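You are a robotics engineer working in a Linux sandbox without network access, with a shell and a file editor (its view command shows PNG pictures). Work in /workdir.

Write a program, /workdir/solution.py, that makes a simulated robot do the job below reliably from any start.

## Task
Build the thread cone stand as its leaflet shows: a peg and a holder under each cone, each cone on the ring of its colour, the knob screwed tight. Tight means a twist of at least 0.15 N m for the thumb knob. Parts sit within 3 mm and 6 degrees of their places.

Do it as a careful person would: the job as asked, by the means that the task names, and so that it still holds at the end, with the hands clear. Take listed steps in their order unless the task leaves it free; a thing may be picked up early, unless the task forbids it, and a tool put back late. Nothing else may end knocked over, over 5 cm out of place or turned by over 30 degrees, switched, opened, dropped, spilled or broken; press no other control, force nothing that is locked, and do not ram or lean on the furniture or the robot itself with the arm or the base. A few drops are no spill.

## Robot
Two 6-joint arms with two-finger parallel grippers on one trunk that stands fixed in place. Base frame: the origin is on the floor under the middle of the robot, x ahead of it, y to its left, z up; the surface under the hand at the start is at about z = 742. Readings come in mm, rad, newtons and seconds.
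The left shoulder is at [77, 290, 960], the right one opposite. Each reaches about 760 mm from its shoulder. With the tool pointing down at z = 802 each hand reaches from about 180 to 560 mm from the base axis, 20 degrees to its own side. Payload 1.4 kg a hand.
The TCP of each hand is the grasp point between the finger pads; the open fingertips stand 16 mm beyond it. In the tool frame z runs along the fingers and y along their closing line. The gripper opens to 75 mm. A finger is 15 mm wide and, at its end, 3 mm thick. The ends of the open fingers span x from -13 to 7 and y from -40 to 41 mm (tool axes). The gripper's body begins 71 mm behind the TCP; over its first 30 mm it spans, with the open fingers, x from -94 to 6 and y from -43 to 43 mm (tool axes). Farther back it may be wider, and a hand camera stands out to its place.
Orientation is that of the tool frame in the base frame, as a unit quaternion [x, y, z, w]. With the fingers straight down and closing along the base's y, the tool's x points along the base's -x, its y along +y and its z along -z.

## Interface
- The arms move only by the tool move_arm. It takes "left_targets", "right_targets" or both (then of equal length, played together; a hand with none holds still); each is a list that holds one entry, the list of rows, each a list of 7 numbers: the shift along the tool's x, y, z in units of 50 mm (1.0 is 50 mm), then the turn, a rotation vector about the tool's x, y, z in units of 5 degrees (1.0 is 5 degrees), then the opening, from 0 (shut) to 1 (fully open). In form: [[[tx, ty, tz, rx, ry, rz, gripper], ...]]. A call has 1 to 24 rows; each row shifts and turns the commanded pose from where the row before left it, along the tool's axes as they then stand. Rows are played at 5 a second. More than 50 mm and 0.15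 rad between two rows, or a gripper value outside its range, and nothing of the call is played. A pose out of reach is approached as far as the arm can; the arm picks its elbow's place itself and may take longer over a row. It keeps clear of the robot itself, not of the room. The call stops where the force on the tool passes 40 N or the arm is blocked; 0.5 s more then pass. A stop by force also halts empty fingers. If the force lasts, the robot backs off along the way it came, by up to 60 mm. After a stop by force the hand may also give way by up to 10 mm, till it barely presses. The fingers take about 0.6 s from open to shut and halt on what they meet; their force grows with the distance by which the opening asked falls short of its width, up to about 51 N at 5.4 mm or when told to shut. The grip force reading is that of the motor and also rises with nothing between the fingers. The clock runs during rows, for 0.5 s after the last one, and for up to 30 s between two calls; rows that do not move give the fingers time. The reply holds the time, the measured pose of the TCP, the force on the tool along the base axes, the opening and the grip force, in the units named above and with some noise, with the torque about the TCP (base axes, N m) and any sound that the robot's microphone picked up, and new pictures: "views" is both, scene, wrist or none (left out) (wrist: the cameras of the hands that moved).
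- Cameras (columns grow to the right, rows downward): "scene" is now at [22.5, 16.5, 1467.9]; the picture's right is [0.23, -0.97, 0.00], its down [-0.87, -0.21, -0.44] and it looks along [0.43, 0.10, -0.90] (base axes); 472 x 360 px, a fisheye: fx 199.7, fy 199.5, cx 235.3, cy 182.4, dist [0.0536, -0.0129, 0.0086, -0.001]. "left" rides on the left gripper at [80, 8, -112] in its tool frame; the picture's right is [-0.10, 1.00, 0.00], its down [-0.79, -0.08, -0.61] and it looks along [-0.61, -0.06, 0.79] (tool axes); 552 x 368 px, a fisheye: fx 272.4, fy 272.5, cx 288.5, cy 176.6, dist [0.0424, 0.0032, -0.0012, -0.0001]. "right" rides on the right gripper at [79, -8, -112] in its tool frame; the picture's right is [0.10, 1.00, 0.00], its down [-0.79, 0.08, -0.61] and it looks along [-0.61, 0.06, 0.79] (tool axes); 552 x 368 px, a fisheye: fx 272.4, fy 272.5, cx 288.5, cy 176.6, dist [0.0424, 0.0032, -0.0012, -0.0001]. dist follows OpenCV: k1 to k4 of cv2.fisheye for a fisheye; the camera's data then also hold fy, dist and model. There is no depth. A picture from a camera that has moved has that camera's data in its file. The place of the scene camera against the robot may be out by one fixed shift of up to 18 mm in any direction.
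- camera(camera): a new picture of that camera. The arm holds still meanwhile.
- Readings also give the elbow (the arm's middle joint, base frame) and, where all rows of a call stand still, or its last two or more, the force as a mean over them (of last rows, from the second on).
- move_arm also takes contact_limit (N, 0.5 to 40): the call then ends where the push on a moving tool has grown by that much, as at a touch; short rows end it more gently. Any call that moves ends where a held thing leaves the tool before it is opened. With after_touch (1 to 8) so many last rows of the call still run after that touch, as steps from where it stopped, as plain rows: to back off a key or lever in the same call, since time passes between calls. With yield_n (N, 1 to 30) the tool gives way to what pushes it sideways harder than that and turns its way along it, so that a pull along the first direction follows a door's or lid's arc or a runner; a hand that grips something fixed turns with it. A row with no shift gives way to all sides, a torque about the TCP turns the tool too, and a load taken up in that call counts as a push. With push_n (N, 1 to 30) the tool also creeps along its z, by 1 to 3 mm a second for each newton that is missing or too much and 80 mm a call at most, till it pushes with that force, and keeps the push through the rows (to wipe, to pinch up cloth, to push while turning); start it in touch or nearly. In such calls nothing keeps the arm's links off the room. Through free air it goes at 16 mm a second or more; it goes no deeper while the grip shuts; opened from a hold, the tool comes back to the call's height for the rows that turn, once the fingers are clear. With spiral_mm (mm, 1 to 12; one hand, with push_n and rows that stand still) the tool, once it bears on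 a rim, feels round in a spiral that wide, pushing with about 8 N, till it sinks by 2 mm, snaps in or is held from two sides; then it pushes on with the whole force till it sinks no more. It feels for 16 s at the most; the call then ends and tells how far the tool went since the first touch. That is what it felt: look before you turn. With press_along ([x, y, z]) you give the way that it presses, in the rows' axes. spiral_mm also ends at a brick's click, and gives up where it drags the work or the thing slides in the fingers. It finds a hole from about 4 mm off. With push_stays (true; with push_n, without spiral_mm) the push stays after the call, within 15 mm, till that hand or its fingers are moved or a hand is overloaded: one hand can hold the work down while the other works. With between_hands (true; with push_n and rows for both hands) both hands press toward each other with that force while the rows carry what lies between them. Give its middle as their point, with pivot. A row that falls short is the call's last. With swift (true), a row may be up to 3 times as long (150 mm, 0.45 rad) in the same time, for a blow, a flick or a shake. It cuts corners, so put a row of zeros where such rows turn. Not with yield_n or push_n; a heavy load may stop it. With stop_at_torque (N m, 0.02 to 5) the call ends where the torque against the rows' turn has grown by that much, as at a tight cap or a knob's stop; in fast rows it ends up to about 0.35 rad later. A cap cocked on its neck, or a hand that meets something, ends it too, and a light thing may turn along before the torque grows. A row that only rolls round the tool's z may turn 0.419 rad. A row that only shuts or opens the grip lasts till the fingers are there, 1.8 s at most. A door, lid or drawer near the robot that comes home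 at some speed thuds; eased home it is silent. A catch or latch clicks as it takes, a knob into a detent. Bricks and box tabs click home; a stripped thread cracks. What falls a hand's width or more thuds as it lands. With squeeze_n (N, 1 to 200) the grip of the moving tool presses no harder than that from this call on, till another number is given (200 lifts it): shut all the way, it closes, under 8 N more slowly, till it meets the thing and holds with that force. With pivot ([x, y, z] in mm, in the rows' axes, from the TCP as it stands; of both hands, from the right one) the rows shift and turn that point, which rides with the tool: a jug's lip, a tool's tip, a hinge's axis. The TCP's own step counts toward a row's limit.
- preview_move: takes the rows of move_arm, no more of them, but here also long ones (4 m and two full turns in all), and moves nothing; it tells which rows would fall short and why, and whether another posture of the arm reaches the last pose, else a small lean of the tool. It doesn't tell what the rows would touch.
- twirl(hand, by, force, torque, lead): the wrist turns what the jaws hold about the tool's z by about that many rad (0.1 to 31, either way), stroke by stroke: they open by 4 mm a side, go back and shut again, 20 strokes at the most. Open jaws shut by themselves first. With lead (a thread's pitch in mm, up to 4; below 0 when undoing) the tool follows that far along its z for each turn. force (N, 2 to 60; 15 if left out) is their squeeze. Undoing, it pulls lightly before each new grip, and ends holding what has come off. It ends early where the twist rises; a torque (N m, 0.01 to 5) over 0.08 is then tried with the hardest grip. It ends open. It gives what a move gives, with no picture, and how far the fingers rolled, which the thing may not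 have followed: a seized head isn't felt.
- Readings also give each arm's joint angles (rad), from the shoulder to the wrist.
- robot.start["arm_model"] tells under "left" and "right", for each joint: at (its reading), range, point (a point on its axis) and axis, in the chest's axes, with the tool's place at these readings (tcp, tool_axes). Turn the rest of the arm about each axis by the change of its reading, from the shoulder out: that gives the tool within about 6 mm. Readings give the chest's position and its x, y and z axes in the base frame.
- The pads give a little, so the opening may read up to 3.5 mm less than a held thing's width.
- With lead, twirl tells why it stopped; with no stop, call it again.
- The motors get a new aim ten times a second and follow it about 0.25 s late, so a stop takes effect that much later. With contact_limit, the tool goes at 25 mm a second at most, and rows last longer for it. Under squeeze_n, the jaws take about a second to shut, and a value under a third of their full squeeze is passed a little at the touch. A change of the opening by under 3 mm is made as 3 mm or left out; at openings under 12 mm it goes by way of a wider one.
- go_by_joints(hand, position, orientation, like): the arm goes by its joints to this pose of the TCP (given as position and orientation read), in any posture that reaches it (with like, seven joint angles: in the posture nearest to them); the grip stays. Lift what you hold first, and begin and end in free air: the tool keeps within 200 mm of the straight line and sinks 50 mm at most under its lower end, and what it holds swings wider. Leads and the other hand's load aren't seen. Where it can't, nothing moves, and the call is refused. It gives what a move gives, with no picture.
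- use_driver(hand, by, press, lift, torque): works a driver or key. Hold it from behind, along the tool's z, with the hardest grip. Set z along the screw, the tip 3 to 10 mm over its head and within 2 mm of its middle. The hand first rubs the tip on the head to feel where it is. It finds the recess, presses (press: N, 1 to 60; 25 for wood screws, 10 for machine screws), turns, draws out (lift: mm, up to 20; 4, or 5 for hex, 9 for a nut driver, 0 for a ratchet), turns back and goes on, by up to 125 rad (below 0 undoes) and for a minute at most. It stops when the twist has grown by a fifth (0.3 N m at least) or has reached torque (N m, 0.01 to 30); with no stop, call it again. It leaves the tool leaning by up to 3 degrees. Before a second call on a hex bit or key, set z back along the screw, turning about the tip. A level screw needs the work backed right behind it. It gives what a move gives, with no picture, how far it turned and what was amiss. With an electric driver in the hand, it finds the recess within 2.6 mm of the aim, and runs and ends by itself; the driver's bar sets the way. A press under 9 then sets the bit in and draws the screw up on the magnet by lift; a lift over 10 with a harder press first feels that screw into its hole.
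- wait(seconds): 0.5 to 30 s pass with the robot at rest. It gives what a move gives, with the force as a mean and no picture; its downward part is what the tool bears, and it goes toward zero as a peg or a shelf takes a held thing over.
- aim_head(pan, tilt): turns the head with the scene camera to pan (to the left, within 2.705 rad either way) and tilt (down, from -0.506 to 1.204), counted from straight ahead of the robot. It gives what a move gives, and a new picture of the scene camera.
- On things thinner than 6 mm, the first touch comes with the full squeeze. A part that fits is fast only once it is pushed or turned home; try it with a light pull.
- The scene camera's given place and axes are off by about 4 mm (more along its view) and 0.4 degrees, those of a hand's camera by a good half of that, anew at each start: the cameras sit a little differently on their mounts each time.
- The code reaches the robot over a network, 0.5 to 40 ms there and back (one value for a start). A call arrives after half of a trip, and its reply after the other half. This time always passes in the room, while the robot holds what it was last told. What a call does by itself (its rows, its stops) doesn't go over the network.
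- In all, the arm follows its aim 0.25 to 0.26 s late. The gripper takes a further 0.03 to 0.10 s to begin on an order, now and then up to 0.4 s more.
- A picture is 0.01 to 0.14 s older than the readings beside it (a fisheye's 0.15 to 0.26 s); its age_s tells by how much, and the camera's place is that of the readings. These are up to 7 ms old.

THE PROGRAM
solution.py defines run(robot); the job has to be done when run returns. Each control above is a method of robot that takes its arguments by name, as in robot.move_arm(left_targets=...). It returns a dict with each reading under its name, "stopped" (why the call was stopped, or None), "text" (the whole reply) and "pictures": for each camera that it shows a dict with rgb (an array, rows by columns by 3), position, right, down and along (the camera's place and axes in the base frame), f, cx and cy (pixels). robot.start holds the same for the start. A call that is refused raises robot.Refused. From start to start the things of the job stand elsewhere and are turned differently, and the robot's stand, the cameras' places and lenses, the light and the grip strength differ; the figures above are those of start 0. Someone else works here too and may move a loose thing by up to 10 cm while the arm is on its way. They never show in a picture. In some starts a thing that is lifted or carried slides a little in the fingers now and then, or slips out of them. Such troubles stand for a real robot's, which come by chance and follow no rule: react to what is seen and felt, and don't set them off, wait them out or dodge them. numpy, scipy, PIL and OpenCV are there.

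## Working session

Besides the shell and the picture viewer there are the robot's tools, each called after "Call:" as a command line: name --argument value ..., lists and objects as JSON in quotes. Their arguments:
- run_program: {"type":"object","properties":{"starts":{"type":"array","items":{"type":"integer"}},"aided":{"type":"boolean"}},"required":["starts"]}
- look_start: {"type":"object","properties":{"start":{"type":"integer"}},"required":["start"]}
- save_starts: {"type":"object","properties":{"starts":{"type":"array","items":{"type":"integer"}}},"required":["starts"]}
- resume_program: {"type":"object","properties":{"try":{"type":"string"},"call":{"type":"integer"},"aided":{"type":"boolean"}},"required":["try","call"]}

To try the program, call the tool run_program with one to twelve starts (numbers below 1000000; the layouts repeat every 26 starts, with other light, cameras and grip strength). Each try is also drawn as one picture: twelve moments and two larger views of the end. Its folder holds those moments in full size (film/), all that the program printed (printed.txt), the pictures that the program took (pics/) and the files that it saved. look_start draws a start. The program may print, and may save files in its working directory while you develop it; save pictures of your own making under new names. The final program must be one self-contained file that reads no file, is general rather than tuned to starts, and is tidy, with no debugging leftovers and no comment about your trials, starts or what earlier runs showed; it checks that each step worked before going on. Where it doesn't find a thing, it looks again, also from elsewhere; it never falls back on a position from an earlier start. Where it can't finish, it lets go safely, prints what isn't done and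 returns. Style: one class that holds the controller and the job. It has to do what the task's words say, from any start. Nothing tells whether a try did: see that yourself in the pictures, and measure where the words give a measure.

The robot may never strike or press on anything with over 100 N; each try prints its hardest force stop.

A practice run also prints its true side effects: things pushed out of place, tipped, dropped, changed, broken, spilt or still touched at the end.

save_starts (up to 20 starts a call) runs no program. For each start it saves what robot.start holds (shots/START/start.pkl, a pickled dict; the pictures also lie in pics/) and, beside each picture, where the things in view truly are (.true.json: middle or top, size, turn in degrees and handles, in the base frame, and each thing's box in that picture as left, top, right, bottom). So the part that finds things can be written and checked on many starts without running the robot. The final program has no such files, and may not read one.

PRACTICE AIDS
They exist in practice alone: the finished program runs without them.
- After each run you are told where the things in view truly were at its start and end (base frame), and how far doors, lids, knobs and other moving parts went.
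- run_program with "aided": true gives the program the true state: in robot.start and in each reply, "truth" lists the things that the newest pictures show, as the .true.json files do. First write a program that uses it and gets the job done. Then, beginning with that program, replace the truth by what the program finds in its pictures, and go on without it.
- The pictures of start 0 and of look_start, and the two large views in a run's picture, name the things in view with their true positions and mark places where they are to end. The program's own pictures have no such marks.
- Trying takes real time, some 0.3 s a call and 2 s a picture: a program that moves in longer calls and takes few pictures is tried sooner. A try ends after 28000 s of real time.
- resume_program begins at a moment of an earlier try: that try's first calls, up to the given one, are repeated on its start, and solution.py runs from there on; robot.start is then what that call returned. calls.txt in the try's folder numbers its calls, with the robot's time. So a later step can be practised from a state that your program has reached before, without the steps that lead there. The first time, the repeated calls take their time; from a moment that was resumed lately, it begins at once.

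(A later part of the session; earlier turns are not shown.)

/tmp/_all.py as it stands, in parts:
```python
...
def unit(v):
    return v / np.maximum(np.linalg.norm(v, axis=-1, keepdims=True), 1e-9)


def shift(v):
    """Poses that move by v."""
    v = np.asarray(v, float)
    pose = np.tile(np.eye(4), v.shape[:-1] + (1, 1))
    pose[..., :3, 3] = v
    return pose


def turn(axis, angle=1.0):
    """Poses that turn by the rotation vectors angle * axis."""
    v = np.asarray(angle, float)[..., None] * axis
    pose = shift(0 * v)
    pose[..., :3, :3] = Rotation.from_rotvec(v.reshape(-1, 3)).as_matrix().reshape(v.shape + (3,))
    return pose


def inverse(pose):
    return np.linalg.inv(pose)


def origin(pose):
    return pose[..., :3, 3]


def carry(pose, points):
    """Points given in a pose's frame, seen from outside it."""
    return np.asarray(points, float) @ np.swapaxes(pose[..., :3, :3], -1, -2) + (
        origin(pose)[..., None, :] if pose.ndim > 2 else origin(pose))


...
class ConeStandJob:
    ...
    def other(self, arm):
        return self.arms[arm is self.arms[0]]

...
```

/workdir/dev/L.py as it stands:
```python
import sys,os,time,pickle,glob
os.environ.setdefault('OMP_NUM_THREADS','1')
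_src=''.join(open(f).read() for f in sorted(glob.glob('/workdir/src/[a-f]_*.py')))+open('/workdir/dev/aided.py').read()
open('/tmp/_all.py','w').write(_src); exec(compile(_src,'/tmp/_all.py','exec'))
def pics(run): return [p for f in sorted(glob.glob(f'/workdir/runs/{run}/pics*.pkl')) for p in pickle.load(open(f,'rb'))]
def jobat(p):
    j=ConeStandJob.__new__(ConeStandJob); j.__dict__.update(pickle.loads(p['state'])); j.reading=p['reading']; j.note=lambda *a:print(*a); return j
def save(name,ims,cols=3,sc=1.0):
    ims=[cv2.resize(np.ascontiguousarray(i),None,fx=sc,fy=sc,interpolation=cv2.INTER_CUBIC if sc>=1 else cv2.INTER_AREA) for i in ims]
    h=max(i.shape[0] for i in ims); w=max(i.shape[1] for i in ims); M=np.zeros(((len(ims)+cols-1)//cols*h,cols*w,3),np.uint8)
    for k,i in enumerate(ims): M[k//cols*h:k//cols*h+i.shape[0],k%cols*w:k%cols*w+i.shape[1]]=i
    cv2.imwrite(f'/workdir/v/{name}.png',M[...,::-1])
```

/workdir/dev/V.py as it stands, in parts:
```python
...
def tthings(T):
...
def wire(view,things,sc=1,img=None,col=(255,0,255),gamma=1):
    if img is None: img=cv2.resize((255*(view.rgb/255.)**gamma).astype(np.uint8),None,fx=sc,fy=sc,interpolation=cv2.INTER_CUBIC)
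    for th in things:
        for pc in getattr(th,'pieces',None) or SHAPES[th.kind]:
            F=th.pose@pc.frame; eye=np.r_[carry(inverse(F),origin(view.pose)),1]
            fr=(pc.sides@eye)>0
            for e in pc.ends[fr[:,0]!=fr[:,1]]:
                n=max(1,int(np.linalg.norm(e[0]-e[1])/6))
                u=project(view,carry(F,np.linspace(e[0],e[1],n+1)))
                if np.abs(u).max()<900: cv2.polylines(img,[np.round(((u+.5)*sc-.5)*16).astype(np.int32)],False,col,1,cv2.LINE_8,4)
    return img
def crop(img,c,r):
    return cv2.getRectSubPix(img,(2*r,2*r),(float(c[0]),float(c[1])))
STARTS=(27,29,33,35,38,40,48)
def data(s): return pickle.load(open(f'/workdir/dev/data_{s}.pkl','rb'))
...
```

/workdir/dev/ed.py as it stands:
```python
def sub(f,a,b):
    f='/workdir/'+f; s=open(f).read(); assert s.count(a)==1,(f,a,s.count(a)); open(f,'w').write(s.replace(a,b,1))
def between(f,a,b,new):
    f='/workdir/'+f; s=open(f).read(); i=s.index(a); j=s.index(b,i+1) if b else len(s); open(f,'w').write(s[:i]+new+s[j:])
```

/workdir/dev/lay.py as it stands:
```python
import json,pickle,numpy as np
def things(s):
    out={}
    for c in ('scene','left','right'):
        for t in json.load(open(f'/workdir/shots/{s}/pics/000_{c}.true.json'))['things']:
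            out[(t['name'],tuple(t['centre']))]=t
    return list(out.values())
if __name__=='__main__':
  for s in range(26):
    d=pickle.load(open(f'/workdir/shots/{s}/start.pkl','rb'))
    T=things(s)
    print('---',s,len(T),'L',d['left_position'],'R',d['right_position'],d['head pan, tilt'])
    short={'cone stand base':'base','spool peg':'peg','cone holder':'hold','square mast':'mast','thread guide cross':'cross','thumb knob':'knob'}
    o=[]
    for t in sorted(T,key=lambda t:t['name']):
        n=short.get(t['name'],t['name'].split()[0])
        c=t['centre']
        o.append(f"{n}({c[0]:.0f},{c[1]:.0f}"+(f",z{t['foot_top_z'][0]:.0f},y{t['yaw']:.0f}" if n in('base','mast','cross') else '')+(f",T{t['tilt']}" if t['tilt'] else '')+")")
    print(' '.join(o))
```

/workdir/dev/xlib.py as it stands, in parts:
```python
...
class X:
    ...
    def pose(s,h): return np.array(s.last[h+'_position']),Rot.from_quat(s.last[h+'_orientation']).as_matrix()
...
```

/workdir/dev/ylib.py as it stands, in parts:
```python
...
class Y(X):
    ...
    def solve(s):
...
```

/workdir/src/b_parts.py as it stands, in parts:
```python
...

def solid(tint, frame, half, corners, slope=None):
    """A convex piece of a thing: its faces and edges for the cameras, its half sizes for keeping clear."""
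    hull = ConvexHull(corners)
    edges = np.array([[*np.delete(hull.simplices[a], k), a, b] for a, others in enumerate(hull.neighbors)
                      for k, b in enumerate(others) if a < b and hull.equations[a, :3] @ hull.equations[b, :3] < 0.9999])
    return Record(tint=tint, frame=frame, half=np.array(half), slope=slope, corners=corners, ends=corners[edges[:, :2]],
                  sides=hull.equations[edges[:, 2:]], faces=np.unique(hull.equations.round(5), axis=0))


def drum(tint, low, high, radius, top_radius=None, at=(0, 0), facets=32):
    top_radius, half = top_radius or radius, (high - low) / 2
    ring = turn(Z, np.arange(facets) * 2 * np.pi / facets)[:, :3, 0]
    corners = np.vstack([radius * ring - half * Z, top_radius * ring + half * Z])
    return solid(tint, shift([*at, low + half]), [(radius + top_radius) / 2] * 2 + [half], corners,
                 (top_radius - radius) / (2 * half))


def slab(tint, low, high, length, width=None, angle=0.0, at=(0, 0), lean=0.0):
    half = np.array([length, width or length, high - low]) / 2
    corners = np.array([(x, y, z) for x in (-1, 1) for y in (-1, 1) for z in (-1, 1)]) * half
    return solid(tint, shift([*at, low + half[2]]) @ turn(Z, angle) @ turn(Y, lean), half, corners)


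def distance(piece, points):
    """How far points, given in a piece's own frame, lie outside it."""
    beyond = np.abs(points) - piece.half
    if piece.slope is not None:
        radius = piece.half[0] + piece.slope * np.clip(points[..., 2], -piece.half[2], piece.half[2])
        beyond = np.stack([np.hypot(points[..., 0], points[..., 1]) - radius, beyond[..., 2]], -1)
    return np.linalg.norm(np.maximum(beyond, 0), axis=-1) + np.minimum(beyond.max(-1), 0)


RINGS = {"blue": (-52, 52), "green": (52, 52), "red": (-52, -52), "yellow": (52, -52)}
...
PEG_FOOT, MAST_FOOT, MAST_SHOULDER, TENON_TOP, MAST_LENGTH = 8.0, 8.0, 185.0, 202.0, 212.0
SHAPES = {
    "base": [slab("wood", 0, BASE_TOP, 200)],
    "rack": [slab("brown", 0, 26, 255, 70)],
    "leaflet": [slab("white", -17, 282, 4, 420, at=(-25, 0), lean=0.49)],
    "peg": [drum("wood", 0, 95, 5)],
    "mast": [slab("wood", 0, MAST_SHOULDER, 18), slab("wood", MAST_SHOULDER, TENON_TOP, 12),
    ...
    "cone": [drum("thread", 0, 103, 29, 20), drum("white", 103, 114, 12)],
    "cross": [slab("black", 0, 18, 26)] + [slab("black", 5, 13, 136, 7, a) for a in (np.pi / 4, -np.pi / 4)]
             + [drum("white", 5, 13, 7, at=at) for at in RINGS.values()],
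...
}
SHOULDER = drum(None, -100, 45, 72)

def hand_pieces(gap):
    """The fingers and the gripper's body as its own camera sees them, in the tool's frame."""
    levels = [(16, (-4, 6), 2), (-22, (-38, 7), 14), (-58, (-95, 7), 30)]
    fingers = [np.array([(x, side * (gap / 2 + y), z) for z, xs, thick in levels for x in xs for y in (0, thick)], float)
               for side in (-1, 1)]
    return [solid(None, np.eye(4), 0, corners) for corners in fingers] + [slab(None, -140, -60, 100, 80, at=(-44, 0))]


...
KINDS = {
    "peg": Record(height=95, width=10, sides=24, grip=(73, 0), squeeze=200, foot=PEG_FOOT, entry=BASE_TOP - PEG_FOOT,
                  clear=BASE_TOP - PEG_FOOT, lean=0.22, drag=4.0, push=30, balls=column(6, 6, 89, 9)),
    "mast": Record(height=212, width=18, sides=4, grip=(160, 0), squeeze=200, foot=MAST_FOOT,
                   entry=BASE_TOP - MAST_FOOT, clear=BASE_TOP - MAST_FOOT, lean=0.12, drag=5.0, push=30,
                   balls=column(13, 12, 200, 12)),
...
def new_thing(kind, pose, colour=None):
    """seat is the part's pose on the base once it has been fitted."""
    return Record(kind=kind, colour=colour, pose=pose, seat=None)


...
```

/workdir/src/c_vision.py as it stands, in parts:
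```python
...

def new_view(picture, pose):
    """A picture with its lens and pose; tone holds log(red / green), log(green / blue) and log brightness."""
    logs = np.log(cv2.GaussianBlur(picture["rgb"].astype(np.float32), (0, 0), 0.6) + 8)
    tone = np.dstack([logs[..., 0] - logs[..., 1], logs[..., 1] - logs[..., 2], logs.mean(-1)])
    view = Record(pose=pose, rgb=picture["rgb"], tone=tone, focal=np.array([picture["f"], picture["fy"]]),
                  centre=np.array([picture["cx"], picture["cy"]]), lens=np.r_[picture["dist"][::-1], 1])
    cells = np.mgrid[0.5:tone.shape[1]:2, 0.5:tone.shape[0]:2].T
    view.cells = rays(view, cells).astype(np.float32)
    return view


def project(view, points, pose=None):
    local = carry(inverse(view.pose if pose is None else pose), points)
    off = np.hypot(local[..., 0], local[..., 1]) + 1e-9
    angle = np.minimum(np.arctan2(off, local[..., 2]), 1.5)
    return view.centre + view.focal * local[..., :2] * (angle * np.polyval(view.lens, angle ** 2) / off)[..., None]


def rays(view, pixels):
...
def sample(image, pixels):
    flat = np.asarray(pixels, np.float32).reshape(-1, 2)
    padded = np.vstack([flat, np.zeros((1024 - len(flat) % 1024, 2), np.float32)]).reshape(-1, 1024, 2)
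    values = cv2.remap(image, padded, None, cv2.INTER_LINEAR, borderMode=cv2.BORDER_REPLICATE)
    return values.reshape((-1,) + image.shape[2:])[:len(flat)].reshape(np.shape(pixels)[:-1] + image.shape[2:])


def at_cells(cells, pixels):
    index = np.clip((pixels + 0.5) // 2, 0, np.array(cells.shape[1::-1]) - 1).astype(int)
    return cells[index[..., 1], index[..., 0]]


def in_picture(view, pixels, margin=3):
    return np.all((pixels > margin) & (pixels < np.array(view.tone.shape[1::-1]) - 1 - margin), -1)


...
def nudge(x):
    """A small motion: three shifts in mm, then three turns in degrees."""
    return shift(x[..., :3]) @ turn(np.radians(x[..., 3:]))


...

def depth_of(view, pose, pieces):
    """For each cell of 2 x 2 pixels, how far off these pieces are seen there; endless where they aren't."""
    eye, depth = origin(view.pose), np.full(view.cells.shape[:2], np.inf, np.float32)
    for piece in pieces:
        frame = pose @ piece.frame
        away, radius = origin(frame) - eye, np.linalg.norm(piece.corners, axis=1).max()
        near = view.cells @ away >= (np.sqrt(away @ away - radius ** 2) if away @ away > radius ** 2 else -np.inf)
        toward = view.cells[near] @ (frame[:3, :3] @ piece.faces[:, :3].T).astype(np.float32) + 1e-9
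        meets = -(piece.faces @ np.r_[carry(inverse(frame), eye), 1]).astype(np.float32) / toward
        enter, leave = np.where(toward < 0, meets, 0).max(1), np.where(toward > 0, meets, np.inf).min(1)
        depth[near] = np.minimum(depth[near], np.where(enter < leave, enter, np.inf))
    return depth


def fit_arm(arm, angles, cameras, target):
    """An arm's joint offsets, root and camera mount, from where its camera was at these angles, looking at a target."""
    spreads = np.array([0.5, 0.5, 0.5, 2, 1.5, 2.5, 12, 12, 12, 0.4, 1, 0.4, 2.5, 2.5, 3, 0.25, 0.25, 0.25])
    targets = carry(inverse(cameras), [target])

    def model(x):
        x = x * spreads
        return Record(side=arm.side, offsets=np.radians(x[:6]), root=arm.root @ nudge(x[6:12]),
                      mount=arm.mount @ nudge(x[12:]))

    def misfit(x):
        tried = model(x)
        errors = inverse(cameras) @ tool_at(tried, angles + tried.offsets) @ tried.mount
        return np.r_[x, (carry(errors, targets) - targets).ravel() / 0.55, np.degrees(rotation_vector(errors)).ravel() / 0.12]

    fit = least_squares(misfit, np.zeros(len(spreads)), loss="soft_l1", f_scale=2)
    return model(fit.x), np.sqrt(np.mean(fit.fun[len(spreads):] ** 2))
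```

```bash
cd /workdir; python - <<'E'
exec(open('dev/ed.py').read())
between('src/b_parts.py','def solid','def drum','''def solid(tint, frame, half, corners, slope=None):
    """A convex piece of a thing: its faces and edges for the cameras, its half sizes for keeping clear."""
    corners = carry(frame, corners)
    hull = ConvexHull(corners)
    edges = np.array([[*np.delete(hull.simplices[a], k), a, b] for a, others in enumerate(hull.neighbors)
                      for k, b in enumerate(others) if a < b and hull.equations[a, :3] @ hull.equations[b, :3] < 0.9999])
    return Record(tint=tint, frame=frame, half=np.array(half), slope=slope, corners=corners, ends=corners[edges[:, :2]],
                  sides=hull.equations[edges[:, 2:]], faces=np.unique(hull.equations.round(5), axis=0))


''')
sub('src/b_parts.py','''def distance(piece''','''def edge_marks(pieces):
    """Short steps along all edges of a shape: middle, step, the two faces that meet there, and the piece's number."""
    spacing = np.ptp(pieces[0].corners, axis=0).max() ** 0.5 / 2.5
    marks = []
    for number, piece in enumerate(pieces):
        for (a, b), sides in zip(piece.ends, piece.sides):
            count = int(np.linalg.norm(b - a) / spacing) + 1 if piece.tint else 0
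            marks += [(a + (k + 0.5) * (b - a) / count, (b - a) / count, sides, number) for k in range(count)]
    return [np.array(values) for values in zip(*marks)]


def distance(piece''')
sub('src/b_parts.py','SHOULDER = drum','EDGE_MARKS = {kind: edge_marks(pieces) for kind, pieces in SHAPES.items()}\nSHOULDER = drum')
sub('src/b_parts.py',"seat=None)","seat=None, pieces=SHAPES[kind])")
between('src/b_parts.py','    "cross": [slab','    "trunk"','''    "cross": [slab("black", 0, 18, 28)]
             + [slab("black", 5, 13, 47, 7, np.arctan2(y, x), at=(0.59 * x, 0.59 * y)) for x, y in RINGS.values()]
             + [drum("white", 5, 13, 7, at=at, facets=16) for at in RINGS.values()],
    "knob": [drum("black", 7, 19, 15), drum("black", 0, 7, 8)],
''')
between('src/c_vision.py','def depth_of','def fit_arm','''def depths(eye, sights, things):
    """How far off each line of sight meets one of the things; endless where it meets none."""
    result = np.full(sights.shape[:-1], np.inf)
    for thing in things:
        start, ways = carry(inverse(thing.pose), eye), sights @ thing.pose[:3, :3]
        for piece in thing.pieces:
            away = piece.corners.mean(0) - start
            beside = away @ away - ((piece.corners - start - away) ** 2).sum(1).max()
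            near = ways @ away >= (np.sqrt(beside) if beside > 0 else -np.inf)
            toward = piece.faces[:, :3] @ ways[near].T + 1e-9
            meets = -(piece.faces @ np.r_[start, 1])[:, None] / toward
            enter, leave = np.where(toward < 0, meets, 0).max(0), np.where(toward > 0, meets, np.inf).min(0)
            result[near] = np.minimum(result[near], np.where(enter < leave, enter, np.inf))
    return result


# What things look like against the table's top: the middle of their tone, and its spread.
TINTS = {
    "table": ((0, 0, -0.1), (0.035, 0.035, 0.25)),
    "white": ((0.15, -0.05, 0.4), (0.06, 0.07, 0.33)),
    "black": ((0.10, -0.09, -0.95), (0.07, 0.08, 0.36)),
    "wood": ((0.40, 0.28, 0.0), (0.07, 0.1, 0.4)),
    "brown": ((0.37, 0.09, -0.55), (0.07, 0.08, 0.35)),
    "blue": ((-0.28, -0.62, -0.4), (0.13, 0.16, 0.4)),
    "green": ((-0.46, 0.37, -0.5), (0.13, 0.14, 0.4)),
    "red": ((1.2, -0.12, -0.6), (0.22, 0.2, 0.4)),
    "yellow": ((0.35, 1.15, -0.2), (0.11, 0.2, 0.4)),
}


def likeness(tones, tints):
    """From 0 to 1: whether these tones are of their tints, rather than of the table or of anything else."""
    own, table = (np.exp(-0.5 * (((tones - tint[..., 0, :]) / tint[..., 1, :]) ** 2).sum(-1))
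                  for tint in (np.asarray(tints), np.array(TINTS["table"])))
    return own / (own + table + 0.02)


def tints_of(thing):
    return [thing.colour if piece.tint == "thread" else piece.tint for piece in thing.pieces]


def outline(view, thing, poses):
    """Points of the outline that a thing has in a view, for each of many poses."""
    points, steps, sides, pieces = EDGE_MARKS[thing.kind]
    eye = origin(view.pose)
    facing = np.moveaxis(sides @ (inverse(poses) @ np.r_[eye, 1]).T, -1, 0) > 0
    which, mark = np.nonzero(facing[..., 0] != facing[..., 1])
    points = np.einsum("nij,nj->ni", poses[which, :3, :3], points[mark]) + origin(poses)[which]
    steps, bulges = (np.einsum("nij,nj->ni", poses[which, :3, :3], v[mark]) for v in (steps, sides[..., :3].sum(1)))
    outward = np.cross(steps, unit(points - eye))
    away = np.linalg.norm(points - eye, axis=1)
    return Record(which=which, points=points, away=away, pixel=away / view.focal[0], piece=pieces[mark],
                  length=np.linalg.norm(outward, axis=1), outward=unit(outward * (outward * bulges).sum(1)[:, None]),
                  tints=np.array([TINTS[tint or "table"] for tint in tints_of(thing)])[pieces[mark]],
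                  depth=np.array([piece.half.min() for piece in thing.pieces])[pieces[mark]])


def match(view, thing, poses, hidden, reach):
    """For each pose: how much of the outline in sight is borne out, to within reach; and how much is in sight."""
    line = outline(view, thing, poses)
    reach = np.maximum(reach, 1.5 * line.pixel)
    inner = project(view, line.points - np.minimum(reach, line.depth)[:, None] * line.outward)
    outer = project(view, line.points + reach[:, None] * line.outward)
    shown = in_picture(view, outer) & (np.minimum(at_cells(hidden, inner), at_cells(hidden, outer)) > line.away - 4 - 2 * reach)
    inside, outside = sample(view.tone, inner), sample(view.tone, outer)
    contrast = np.minimum((((inside - outside) / [0.13, 0.13, 0.35]) ** 2).sum(1), 1)
    whole, in_sight, borne_out = (np.bincount(line.which, line.length * weight, len(poses))
                                  for weight in (1, shown, shown * contrast * likeness(inside, line.tints)))
    return borne_out / (0.9 * in_sight + 0.1 * whole + 1e-6), in_sight / (whole + 1e-6)


def find_edges(view, thing, pose, others, reach):
    """The thing's outline points that have an edge of its tint within reach (pixels), and how far out it lies."""
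    line, eye = outline(view, thing, pose[None]), origin(view.pose)
    steps = np.arange(-reach - 2, reach + 2.01, 0.25)
    pixels = project(view, line.points[:, None] + np.outer(line.pixel, steps)[..., None] * line.outward[:, None], view.pose[None])
    beside = [unit(line.points + k * line.pixel[:, None] * line.outward - eye) for k in (1, 3, -2)]
    shown = in_picture(view, pixels).all(1) & np.isinf(depths(eye, beside[0], [Record(pose=pose, pieces=thing.pieces)]))
    shown &= depths(eye, np.array(beside), others).min(0) > line.away - 2 - 6 * line.pixel
    colours = sample(view.colours, pixels)
    slope = np.linalg.norm(colours[:, 10:-6] - colours[:, 6:-10], axis=-1)
    alike = likeness(sample(view.tone, pixels), line.tints[:, None])
    merit = np.sqrt(slope) * (0.1 + alike[:, :-16]) * (1.5 - alike[:, 16:]) * (1 - 0.3 * (steps[8:-8] / reach) ** 2)
    peaks = (slope >= np.roll(slope, 1, 1)) & (slope >= np.roll(slope, -1, 1))
    peaks[:, [0, -1]] = False
    best = (merit * peaks).argmax(1)
    top = slope[np.arange(len(best)), best]
    weight = np.maximum(slope - 0.7 * top[:, None], 1e-9) * (np.abs(np.arange(slope.shape[1]) - best[:, None]) <= 5)
    offset = np.average(np.broadcast_to(steps[8:-8], slope.shape), 1, weight) * line.pixel
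    keep = shown & (best > 0)
    sights = unit(line.points + offset[:, None] * line.outward - eye)
    normals = unit(line.outward - sights * (line.outward * sights).sum(1)[:, None])
    trust = np.sqrt(np.minimum(line.length / line.pixel, 6) / 6) * np.minimum(top / 6, 1) / line.pixel
    return carry(inverse(pose), line.points[keep]), (normals * trust[:, None])[keep], eye


def locate(view, thing, others, frame, spreads, starts=np.zeros((1, 6))):
    """Fit a thing's outline to a view. It may be off by about spreads (see nudge) in a frame, from any of the starts."""
    random, spreads = np.random.default_rng(0), np.asarray(spreads, float)
    hidden = np.min([other.depths for other in others], 0)

    def posed(x):
        return frame @ nudge(x) @ inverse(frame) @ thing.pose

    tried, scale = starts, 1.0
    while scale * spreads[:3].max() > 0.8:
        tried = np.vstack([tried, tried[random.integers(len(tried), size=200)] + random.normal(size=(200, 6)) * scale * spreads])
        scores, _ = match(view, thing, posed(tried), hidden, 0.7 * scale * spreads[:3].max())
        if len(starts) == 1:
            scores -= 0.004 * ((tried / (spreads + 1e-9)) ** 2).sum(1)
        tried, scale = tried[np.argsort(-scores)[:12]], 0.6 * scale
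    x = tried[0]
    prior = x if len(starts) > 1 else starts[0]
    for reach in (4, 2.5, 2):
        points, normals, eye = find_edges(view, thing, posed(x), others, reach)

        def misfit(y):
            gaps = ((carry(posed(prior + y * spreads), points) - eye) * normals).sum(1)
            return np.r_[y, np.sign(gaps) * np.sqrt(np.log1p((gaps / 0.6) ** 2))]

        x = prior + spreads * least_squares(misfit, (x - prior) / (spreads + 1e-9), max_nfev=12).x
    score, shown = match(view, thing, posed(x)[None], hidden, 0)
    return Record(pose=posed(x), score=score[0], shown=shown[0], x=x)


''')
between('src/c_vision.py','def new_view','def project','''def new_view(picture, pose, table_tone=0):
    """A picture with its lens and pose; tone holds log(red / green), log(green / blue) and log brightness."""
    rgb = cv2.GaussianBlur(picture["rgb"].astype(np.float32), (0, 0), 0.6)
    mix = np.array([[1, -1, 0], [0, 1, -1], [1 / 3, 1 / 3, 1 / 3]], np.float32).T
    view = Record(pose=pose, colours=rgb @ mix, tone=np.log(rgb + 8) @ mix - np.float32(table_tone),
                  focal=np.array([picture["f"], picture["fy"]]), centre=np.array([picture["cx"], picture["cy"]]),
                  lens=np.r_[picture["dist"][::-1], 1])
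    view.rgb = picture["rgb"]  #dbg
    view.cells = rays(view, np.mgrid[0.5:rgb.shape[1]:2, 0.5:rgb.shape[0]:2].T)
    return view


''')
E
cat >> dev/V.py <<'E'
def tone_ref(D,cam):
    out=[]
    for d in [d for d in D if d['cam']==cam][8:12] or [D[0]]:
        v=new_view(d['pic'],d['pose']); hit=origin(v.pose)+v.cells*((740-v.pose[2,3])/np.minimum(v.cells[...,2:],-1e-3))
        m=(hit[...,0]>200)&(hit[...,0]<650)&(np.abs(hit[...,1])<450)
        if cam!='scene': m[70:]=False
        out.append(v.tone[::2,::2][m])
    return np.median(np.vstack(out),0)
def setup(d,ref):
    v=new_view(d['pic'],d['pose'],ref); T=tthings(d['truth'])
    if not any(t.kind=='rack' for t in T):
        m=[t for t in T if t.kind=='mast']
        if m: T.append(new_thing('rack',m[0].pose@shift([-97.5,0,-6])))
    T.append(new_thing('trunk',np.eye(4)))
    if d['tool'] is not None: T.append(Record(kind='hand',pose=d['tool'],pieces=hand_pieces(d['gap'])))
    for t in T: t.depths=depths(origin(v.pose),v.cells,[t])
    return v,T
E
cat > /tmp/a.py <<'E'
exec(open('/workdir/dev/V.py').read())
R={}; ts=tl=n=0
for s in STARTS:
    D=data(s); ref={c:tone_ref(D,c) for c in('left','right')}
    for i,d in enumerate(D):
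        if i<17: continue
        t0=time.time(); v,T=setup(d,ref[d['cam']]); ts+=time.time()-t0
        for t in T:
            if t.kind not in KINDS: continue
            O=[o for o in T if o is not t]; dist=np.linalg.norm(carry(t.pose,KINDS[t.kind].height*Z)-origin(v.pose))
            if dist>240 or match(v,t,t.pose[None],np.min([o.depths for o in O],0),0)[1]<.4: continue
            true=t.pose; t.pose=shift(np.r_[np.random.normal(0,4,2),0])@true
            t0=time.time(); r=locate(v,t,O,shift(origin(t.pose)),[6,6,0,0,0,4 if t.kind in('cross','mast') else 0]); tl+=time.time()-t0; n+=1
            t.pose=r.pose; r2=locate(v,t,O,shift(origin(t.pose)),[6,6,6,0,0,4 if t.kind in('cross','mast') else 0]); t.pose=true
            w=unit((origin(t.pose-v.pose))*[1,1,0]); B=np.array([w,np.cross(Z,w),Z])
            R.setdefault(t.kind,[]).append([*(B@origin(r.pose-true))[:2],r.x[5],*(B@origin(r2.pose-true)),r.score,r.shown,dist,s,i])
np.set_printoptions(precision=2)
for k,x in R.items(): x=np.array(x); print(k,len(x),x[:,:9].mean(0),x[:,:7].std(0),'min score',x[x[:,6].argmin()][6:])
print(ts/98,tl/n)
E
time python /tmp/a.py | sed 's/  */ /g'
```

```text
cone 16 [ 5.79 -0.71 0. 7.19 -0.71 -4.65 0.65 0.91 191.32] [2.99 1.21 0. 4.05 1.13 3.76 0.09] min score [ 0.5 1. 170.1 40. 21. ]
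cross 7 [ -2.87 -0.95 -0.04 -0.47 -1.05 -5.28 0.6 0.79 173.33] [1.76 1.35 0.8 1.66 1.44 0.69 0.06] min score [ 0.47 0.9 168.05 48. 22. ]
mast 13 [ -1.41 0.2 -0.33 0.59 0.18 -2.12 0.75 0.69 183.47] [1.06 0.69 3.48 1.66 0.7 0.98 0.08] min score [ 0.65 0.4 146.23 35. 28. ]
peg 20 [ 1.06 0.78 0. 1.15 0.8 -0.79 0.85 0.68 156.2 ] [1.79 2.26 0. 1.98 2.29 1.86 0.11] min score [ 0.52 0.67 55.98 29. 30. ]
holder 19 [ 0.48 0.19 0. 2.37 0.29 -2.52 0.86 0.91 194.28] [1.21 1.39 0. 1.59 1.4 1.04 0.1 ] min score [ 0.69 0.49 239.7 29. 29. ]
knob 7 [ -0.4 1.16 0. 1.59 1.17 -3.7 0.63 1. 174.17] [1.12 2.02 0. 1.41 2.06 1.07 0.06] min score [ 0.52 1. 181.26 35. 29. ]
0.02528414920884736 0.10484091247000345
real	0m20.828s
user	0m20.465s
sys	0m0.269s
```

```bash
cd /workdir; cat > dev/crops.py <<'E'
exec(open('/workdir/dev/V.py').read())
ims=[]
for s,i,kind,sc in eval(sys.argv[1]):
    D=data(s); d=D[i]; v,T=setup(d,tone_ref(D,d['cam'])); t=min([t for t in T if t.kind==kind],key=lambda t:np.linalg.norm(origin(t.pose-d['tool'])[:2]))
    r=locate(v,t,[o for o in T if o is not t],shift(origin(t.pose)),[.7,.7,0,0,0,1]); t.pose=r.pose
    im=wire(v,[t],sc,gamma=.6); ims.append(crop(im,project(v,carry(t.pose,KINDS[kind].height*.6*Z))*sc,240))
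save('a',ims,3)
E
python dev/crops.py "[(27,-6,'cone',2.4),(33,-6,'cone',2.4),(38,-6,'cone',2.4),(38,-5,'cross',2.2),(27,-5,'cross',4),(38,-1,'knob',6)]"
```

```text
(no output)
```

View /workdir/v/a.png

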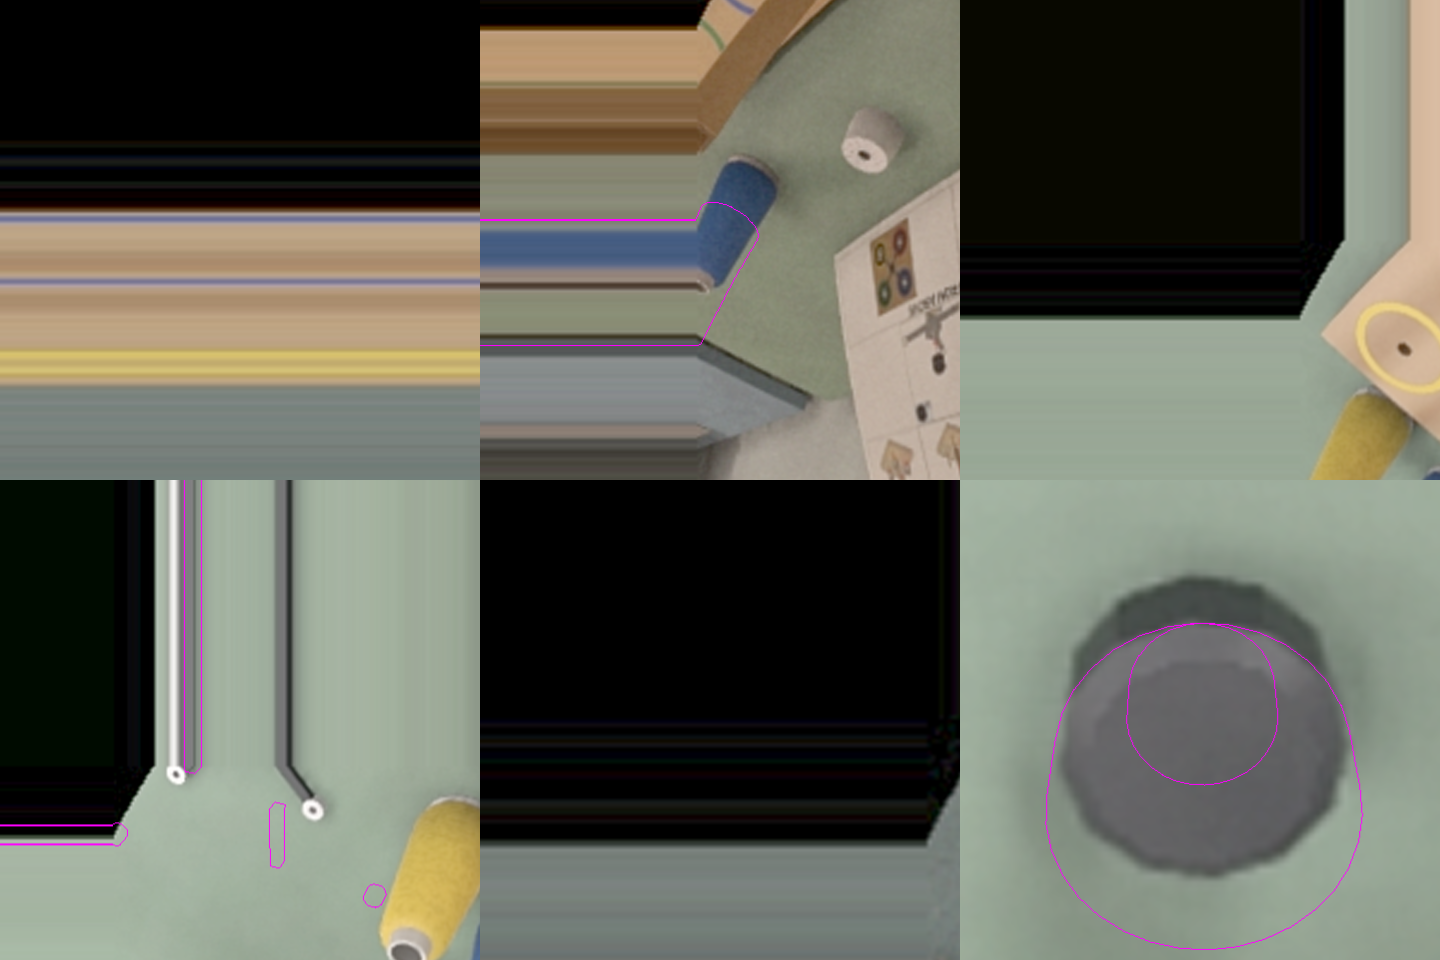

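```bash
cd /workdir; sed -i 's/F=th.pose@pc.frame;/F=th.pose;/' dev/V.py; python - <<'E'
exec(open('dev/ed.py').read())
between('src/b_parts.py','def drum','def slab','''def drum(tint, *profile, at=(0, 0), facets=32):
    """A round piece; its profile is given as (height, radius) from the foot up."""
    heights, radii = np.transpose(profile)
    middle, ring = (heights[0] + heights[-1]) / 2, turn(Z, np.arange(facets) * 2 * np.pi / facets)[:, :3, 0]
    corners = np.vstack([radius * ring + (height - middle) * Z for height, radius in profile])
    slope = (np.diff(radii) / np.diff(heights))[np.diff(heights).argmax()]
    radius = (radii - slope * (heights - middle)).max()
    return solid(tint, shift([*at, middle]), [radius, radius, heights[-1] - middle], corners, slope)


''')
between('src/b_parts.py','    "peg": [drum','EDGE_MARKS =','''    "peg": [drum("wood", (0, 5), (95, 5))],
    "mast": [slab("wood", 0, MAST_SHOULDER, 18), slab("wood", MAST_SHOULDER, TENON_TOP, 12),
             drum(None, (TENON_TOP, 3), (MAST_LENGTH, 3))],
    "holder": [drum("white", (0, 21.5), (28, 20))],
    "cone": [drum("thread", (4, 29), (103, 20)), drum("white", (103, 12), (114, 12))],
    "cross": [slab("black", 0, 18, 28)]
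             + [slab("black", 5, 13, 47, 7, np.arctan2(y, x), at=(0.59 * x, 0.59 * y)) for x, y in RINGS.values()]
             + [drum("white", (5, 7), (13, 7), at=at, facets=16) for at in RINGS.values()],
    "knob": [drum("black", (0, 15), (12, 15), (19, 12))],
    "trunk": [slab(None, 810, 850, 250, 880, at=(38, 0)), drum(None, (860, 40), (1520, 40), at=(-35, 0))],
}
''')
sub('src/b_parts.py','drum(None, -100, 45, 72)','drum(None, (-100, 72), (45, 72))')
E
cat > dev/shape.py <<'E'
exec(open('/workdir/dev/V.py').read())
np.set_printoptions(precision=2)
M={'holder':(lambda a,b,h:[drum('white',(0,a),(h,b))],[21.5,19,28],[1,1,.3]),
 'knob':(lambda a,b,h,c,H:[drum('black',(0,a),(h,b),(H,c))],[14.7,14.7,12,12,19],[1,1,3,2,.3]),
 'cone':(lambda z0,r0,z1,r1,z2,r2,z3,r3,a,b,c:[drum('thread',(z0,r0),(z1,r1),(z2,r2),(z3,r3)),drum('white',(z3,a),(114,b)),drum('white',(0,c),(z0,c))],[4,27,10,29,98,20,106,17,12,11,26],[2,2,3,.5,3,2,2,2,2,2,2]),
 'cross':(lambda w,a,b,t,r,c,d,k:[slab('black',0,18,w)]+[slab('black',a,b,47,t,np.arctan2(y,x),at=(.59*x,.59*y)) for x,y in RINGS.values()]+[drum('white',(c,r),(d,r),at=np.array(at)*k/52,facets=16) for at in RINGS.values()],[27,1,8,7,7,1,8,52],[1,4,4,2,2,4,4,1]),
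 'mast':(lambda w,a,t,b:[slab('wood',0,a,w),slab('wood',a,b,t),drum(None,(b,3),(212,3))],[18,185,12,202],[.5,2,1,2]),
 'peg':(lambda r,h:[drum('wood',(0,r),(h,r))],[5,95],[.3,.3])}
V=[]
for s in STARTS:
    D=data(s); ref={c:tone_ref(D,c) for c in('left','right')}
    for d in D[1:]:
        v,T=setup(d,ref[d['cam']])
        for t in T:
            if t.kind in sys.argv[1:] and np.linalg.norm(carry(t.pose,KINDS[t.kind].height*Z)-origin(v.pose))<(215 if t.kind in('holder','cone','peg') else 300):
                O=[o for o in T if o is not t]
                if match(v,t,t.pose[None],np.min([o.depths for o in O],0),0)[1]>.55: V.append((v,t,O))
        v.cells=None
        for t in T: t.depths=None
for kind in sys.argv[1:]:
    f,p0,sp=M[kind]; p=np.array(p0,float); W=[w for w in V if w[1].kind==kind]; xs=np.zeros((len(W),6)); sg=np.array([1.3,1.3,1,0,0,.5 if kind in('cross','mast') else 0])
    def setshape(p): SHAPES[kind]=f(*p); EDGE_MARKS[kind]=edge_marks(SHAPES[kind]); [setattr(w[1],'pieces',SHAPES[kind]) for w in W]
    for it,reach in enumerate((7,5,4,3,2,2)):
        setshape(p); E=[]
        for (v,t,O),x in zip(W,xs):
            pts,nr,eye=find_edges(v,t,t.pose@nudge(x*sg),O,reach)
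            own=np.argmin([np.abs((pts@pc.faces[:,:3].T+pc.faces[:,3]).max(1)) for pc in t.pieces],0); E.append((own,nr,eye))
        def res(k,pcs,x):
            own,nr,eye=E[k]; P=W[k][1].pose@nudge(x*sg); r=np.zeros(len(own))
            for j,pc in enumerate(pcs):
                if (own==j).any():
                    # support distance of the corner set nearest the edge
                    r[own==j]=((carry(P,pc.corners)-eye)@nr[own==j].T).max(0)
            return r/.6
        n=len(p); A=np.eye(n+xs.size); b=-np.r_[(p-p0)/sp,xs.ravel()]; base=f(*p); alt=[f(*(p+.02*d*sp)) for d in np.eye(n)]; RR=[]
        for k in range(len(W)):
            r=res(k,base,xs[k]); RR.append(r); J=np.array([(res(k,a,xs[k])-r)/.02 for a in alt]+[(res(k,base,xs[k]+.02*d)-r)/.02 for d in np.eye(6)]).T
            w=1/(1+r**2)/4; ix=np.r_[np.arange(n),n+6*k+np.arange(6)]; A[np.ix_(ix,ix)]+=J.T@(J*w[:,None]); b[ix]-=J.T@(r*w)
        d=np.linalg.solve(A,b)*1.2; p+=d[:n]*sp; xs+=d[n:].reshape(xs.shape)
    print(kind,len(W),p,'median px',np.median(np.abs(np.concatenate(RR)))*.6,'pose',(xs*sg).mean(0),(xs*sg).std(0))
E
time python dev/shape.py holder knob cone cross mast peg
```

```text
holder 14 [20.69 19.86 27.79] median px 0.2936310232859972 pose [ 0.22 -0.48  0.06  0.    0.    0.  ] [1.15 1.21 0.31 0.   0.   0.  ]
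knob 13 [12.39 14.85  7.32 14.47 18.75] median px 0.13610597746025324 pose [-0.4   0.35 -0.13  0.    0.    0.  ] [1.25 1.49 0.21 0.   0.   0.  ]
cone 20 [  6.12  26.99   4.12  27.65  90.78  21.96 103.34  17.78  12.18  10.5   27.71] median px 0.3405164734982909 pose [ 0.23  0.28 -0.01  0.    0.    0.  ] [0.85 1.4  0.41 0.   0.   0.  ]
cross 7 [27.61  1.23  5.38  8.12  7.56  6.92  7.27 51.87] median px 0.08482750943199455 pose [ 1.08 -0.24 -0.12  0.    0.    0.1 ] [1.13 1.89 0.48 0.   0.   0.32]
mast 44 [ 17.55 184.97  11.54 201.06] median px 0.11220773567339622 pose [-0.11 -0.22 -0.    0.    0.    0.01] [0.74 0.73 0.26 0.   0.   0.04]
peg 15 [ 4.89 95.07] median px 0.11768209977209532 pose [-0.69  0.06  0.05  0.    0.    0.  ] [0.64 1.12 0.21 0.   0.   0.  ]
real	0m10.990s
user	0m10.208s
sys	0m0.767s
```

```bash
cd /workdir; python - <<'E'
exec(open('dev/ed.py').read())
between('src/b_parts.py','    "holder": [drum','    "trunk"','''    "holder": [drum("white", (0, 21.2), (28, 19.7))],
    "cone": [drum("thread", (5, 28), (92, 22), (103.5, 18)), drum("white", (103.5, 12.2), (114, 10.6))],
    "cross": [slab("black", 0, 18, 27.8)]
             + [slab("black", 0, 6, 47, 8, np.arctan2(y, x), at=(0.59 * x, 0.59 * y)) for x, y in RINGS.values()]
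             + [drum("white", (0, 7.3), (8, 7.3), at=at, facets=16) for at in RINGS.values()],
    "knob": [drum("black", (0, 12.3), (7, 14.8), (19, 14.7))],
''')
E
python dev/crops.py "[(27,21,'cone',2.4),(33,21,'cone',2.4),(38,-2,'holder',5),(38,22,'cross',2.2),(27,22,'cross',2.2),(38,-1,'knob',6)]"
```

```text
(no output)
```

View /workdir/v/a.png

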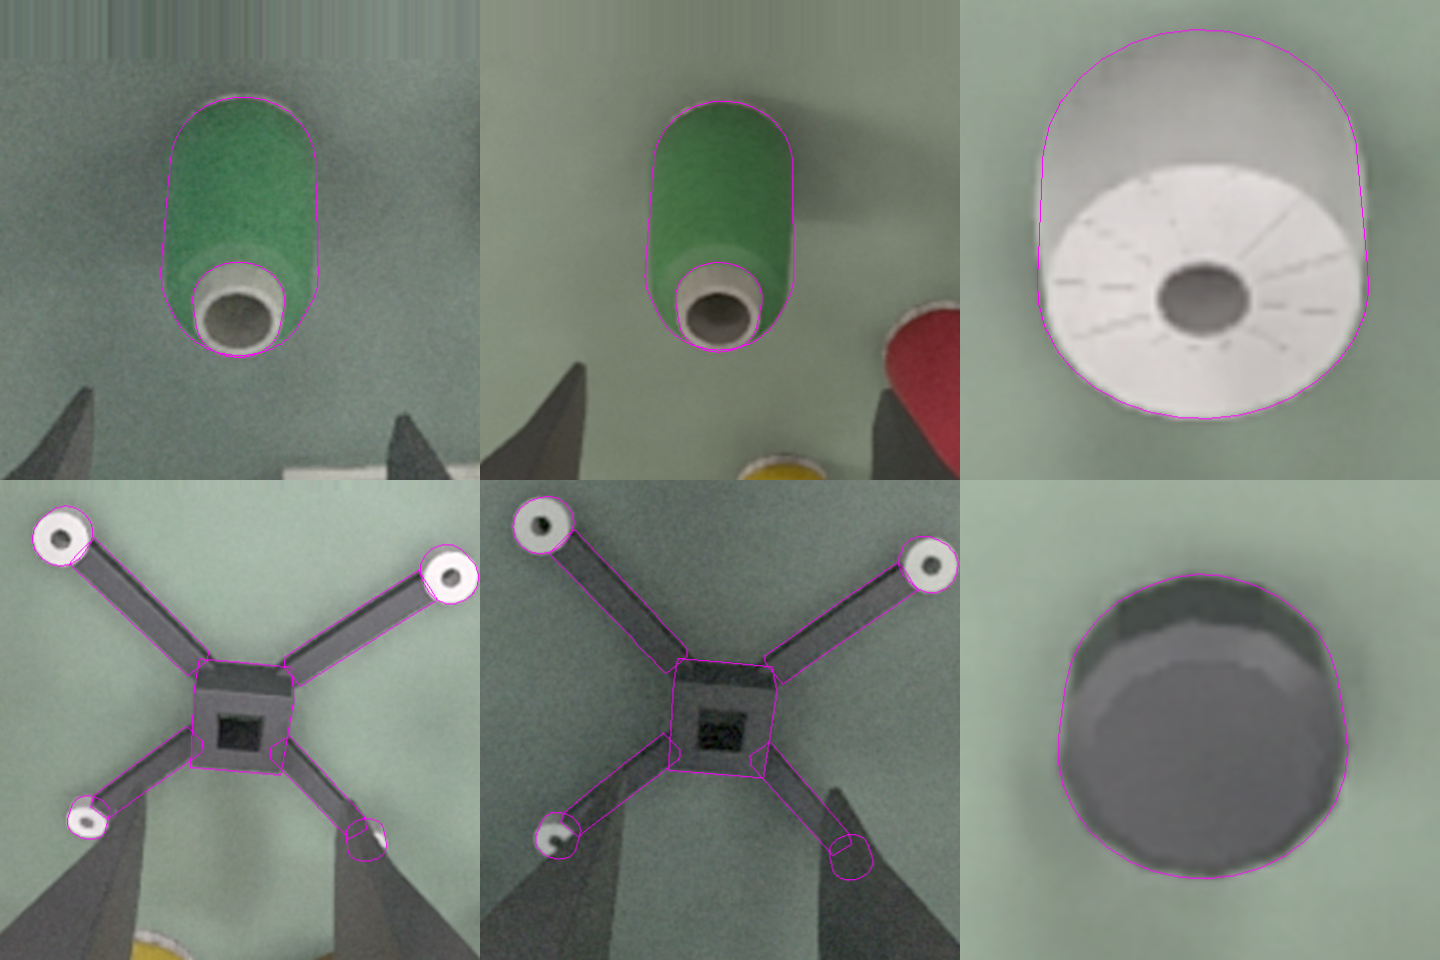

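```bash
cd /workdir; sed -i 's/(0, 21.2), (28, 19.7)/(0, 21.4), (28, 19.4)/' src/b_parts.py; cp /tmp/a.py dev/acc.py; python dev/acc.py | sed 's/  */ /g'; cat > /tmp/b.py <<'E'
exec(open('/workdir/dev/V.py').read())
np.set_printoptions(precision=2)
def tips(gap):
    lv=[(16,(-4,6),2),(-22,(-38,7),14)]
    return [solid('black',np.eye(4),[3,3,3],np.array([(x,side*(gap/2+y),z) for z,xs,th in lv for x in xs for y in (0,th)],float)) for side in(-1,1)]
ims=[]
for s in STARTS:
    D=data(s)
    for c,idx in(('left',(23,24)),('right',(17,18))):
        o=[]
        for i in idx:
            d=D[i]; m=inverse(d['tool'])@d['pose']; v=new_view(d['pic'],m,tone_ref(D,c)); k=likeness(v.tone,TINTS['black'])
            for side in(-1,1):
                u=project(v,np.array([6,side*(d['gap']/2+1),16.]))
                g=np.mgrid[-8:8:.25,-8:8:.25].T+u; w=sample(k.astype(np.float32),g)>.5; row=np.argmax(w.sum(1)>6); tip=np.array([g[row+4][w[row+4],0].mean(),g[row,0,1]])
                o.append((tip-u)*.55)
        print(s,c,np.array(o).ravel())
E
python /tmp/b.py 2>/dev/null
```

```text
cone 16 [ 1.36 -0.61 0. 2.23 -0.61 -1.2 0.67 0.91 191.32] [1.76 1.25 0. 1.6 1.26 0.78 0.11] min score [ 0.45 0.82 194.29 40. 22. ]
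cross 7 [ -0.29 -1.1 0.13 0.08 -1.1 -0.71 0.8 0.8 173.33] [1.84 1.42 0.33 1.64 1.43 0.6 0.02] min score [ 0.77 0.8 169.67 27. 22. ]
mast 13 [ -1.48 0.2 -0.47 0.57 0.18 -2.12 0.75 0.69 183.47] [1.27 0.7 3.57 1.73 0.7 1.01 0.09] min score [ 0.61 0.48 195.42 48. 26. ]
peg 20 [ 1.08 0.83 0. 1.23 0.83 -0.84 0.84 0.68 156.2 ] [1.7 2.29 0. 1.84 2.34 1.75 0.13] min score [ 0.49 0.54 47.21 29. 30. ]
holder 19 [ 0.7 0.28 0. 1.23 0.31 -0.71 0.87 0.91 194.28] [1.26 1.38 0. 1.61 1.38 0.9 0.09] min score [ 0.7 0.49 239.7 29. 29. ]
knob 7 [ -0.27 1.15 0. 0.96 1.16 -2.04 0.84 1. 174.17] [1.18 2.01 0. 1.48 2.04 0.86 0.11] min score [ 0.63 1. 165.16 29. 30. ]
0.024198047968806053 0.0967732755149283
27 left [ 3.37 -4.26  0.96  0.   -0.28 -3.3  -0.07 -4.4 ]
27 right [-0.28 -0.96  1.93 -4.4  -0.34 -0.96  0.34  0.28]
29 left [-1.1  -3.16  0.76 -0.69 -0.14  0.14 -3.44 -4.4 ]
29 right [-0.62  0.96 -0.07 -1.51 -0.41  0.    0.96  1.24]
33 left [-0.55  0.28  0.69  0.14 -0.55 -0.28  0.69  0.14]
33 right [-0.76 -0.28  0.62 -0.41 -0.76  0.    0.    0.14]
35 left [-1.31 -0.83  0.82  0.14 -0.48  0.    0.48 -4.4 ]
35 right [  nan -4.4   0.69  0.   -1.1  -0.41  1.1  -0.55]
38 left [-1.63 -4.4  -1.86 -4.4  -0.76 -0.55  1.17 -1.1 ]
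38 right [-1.03 -0.28 -1.65 -4.4  -0.07 -4.4   0.96 -0.14]
40 left [-0.76  1.1   0.69  0.28 -0.76  0.69 -0.07 -4.4 ]
40 right [-0.69 -0.14  1.24  0.55 -0.62  0.83 -1.31 -0.96]
48 left [-0.34 -0.14  0.96 -0.28 -3.78 -3.85  0.89 -0.28]
48 right [-1.03  0.28  1.03  0.41 -0.96  0.41  0.89  0.55]
```

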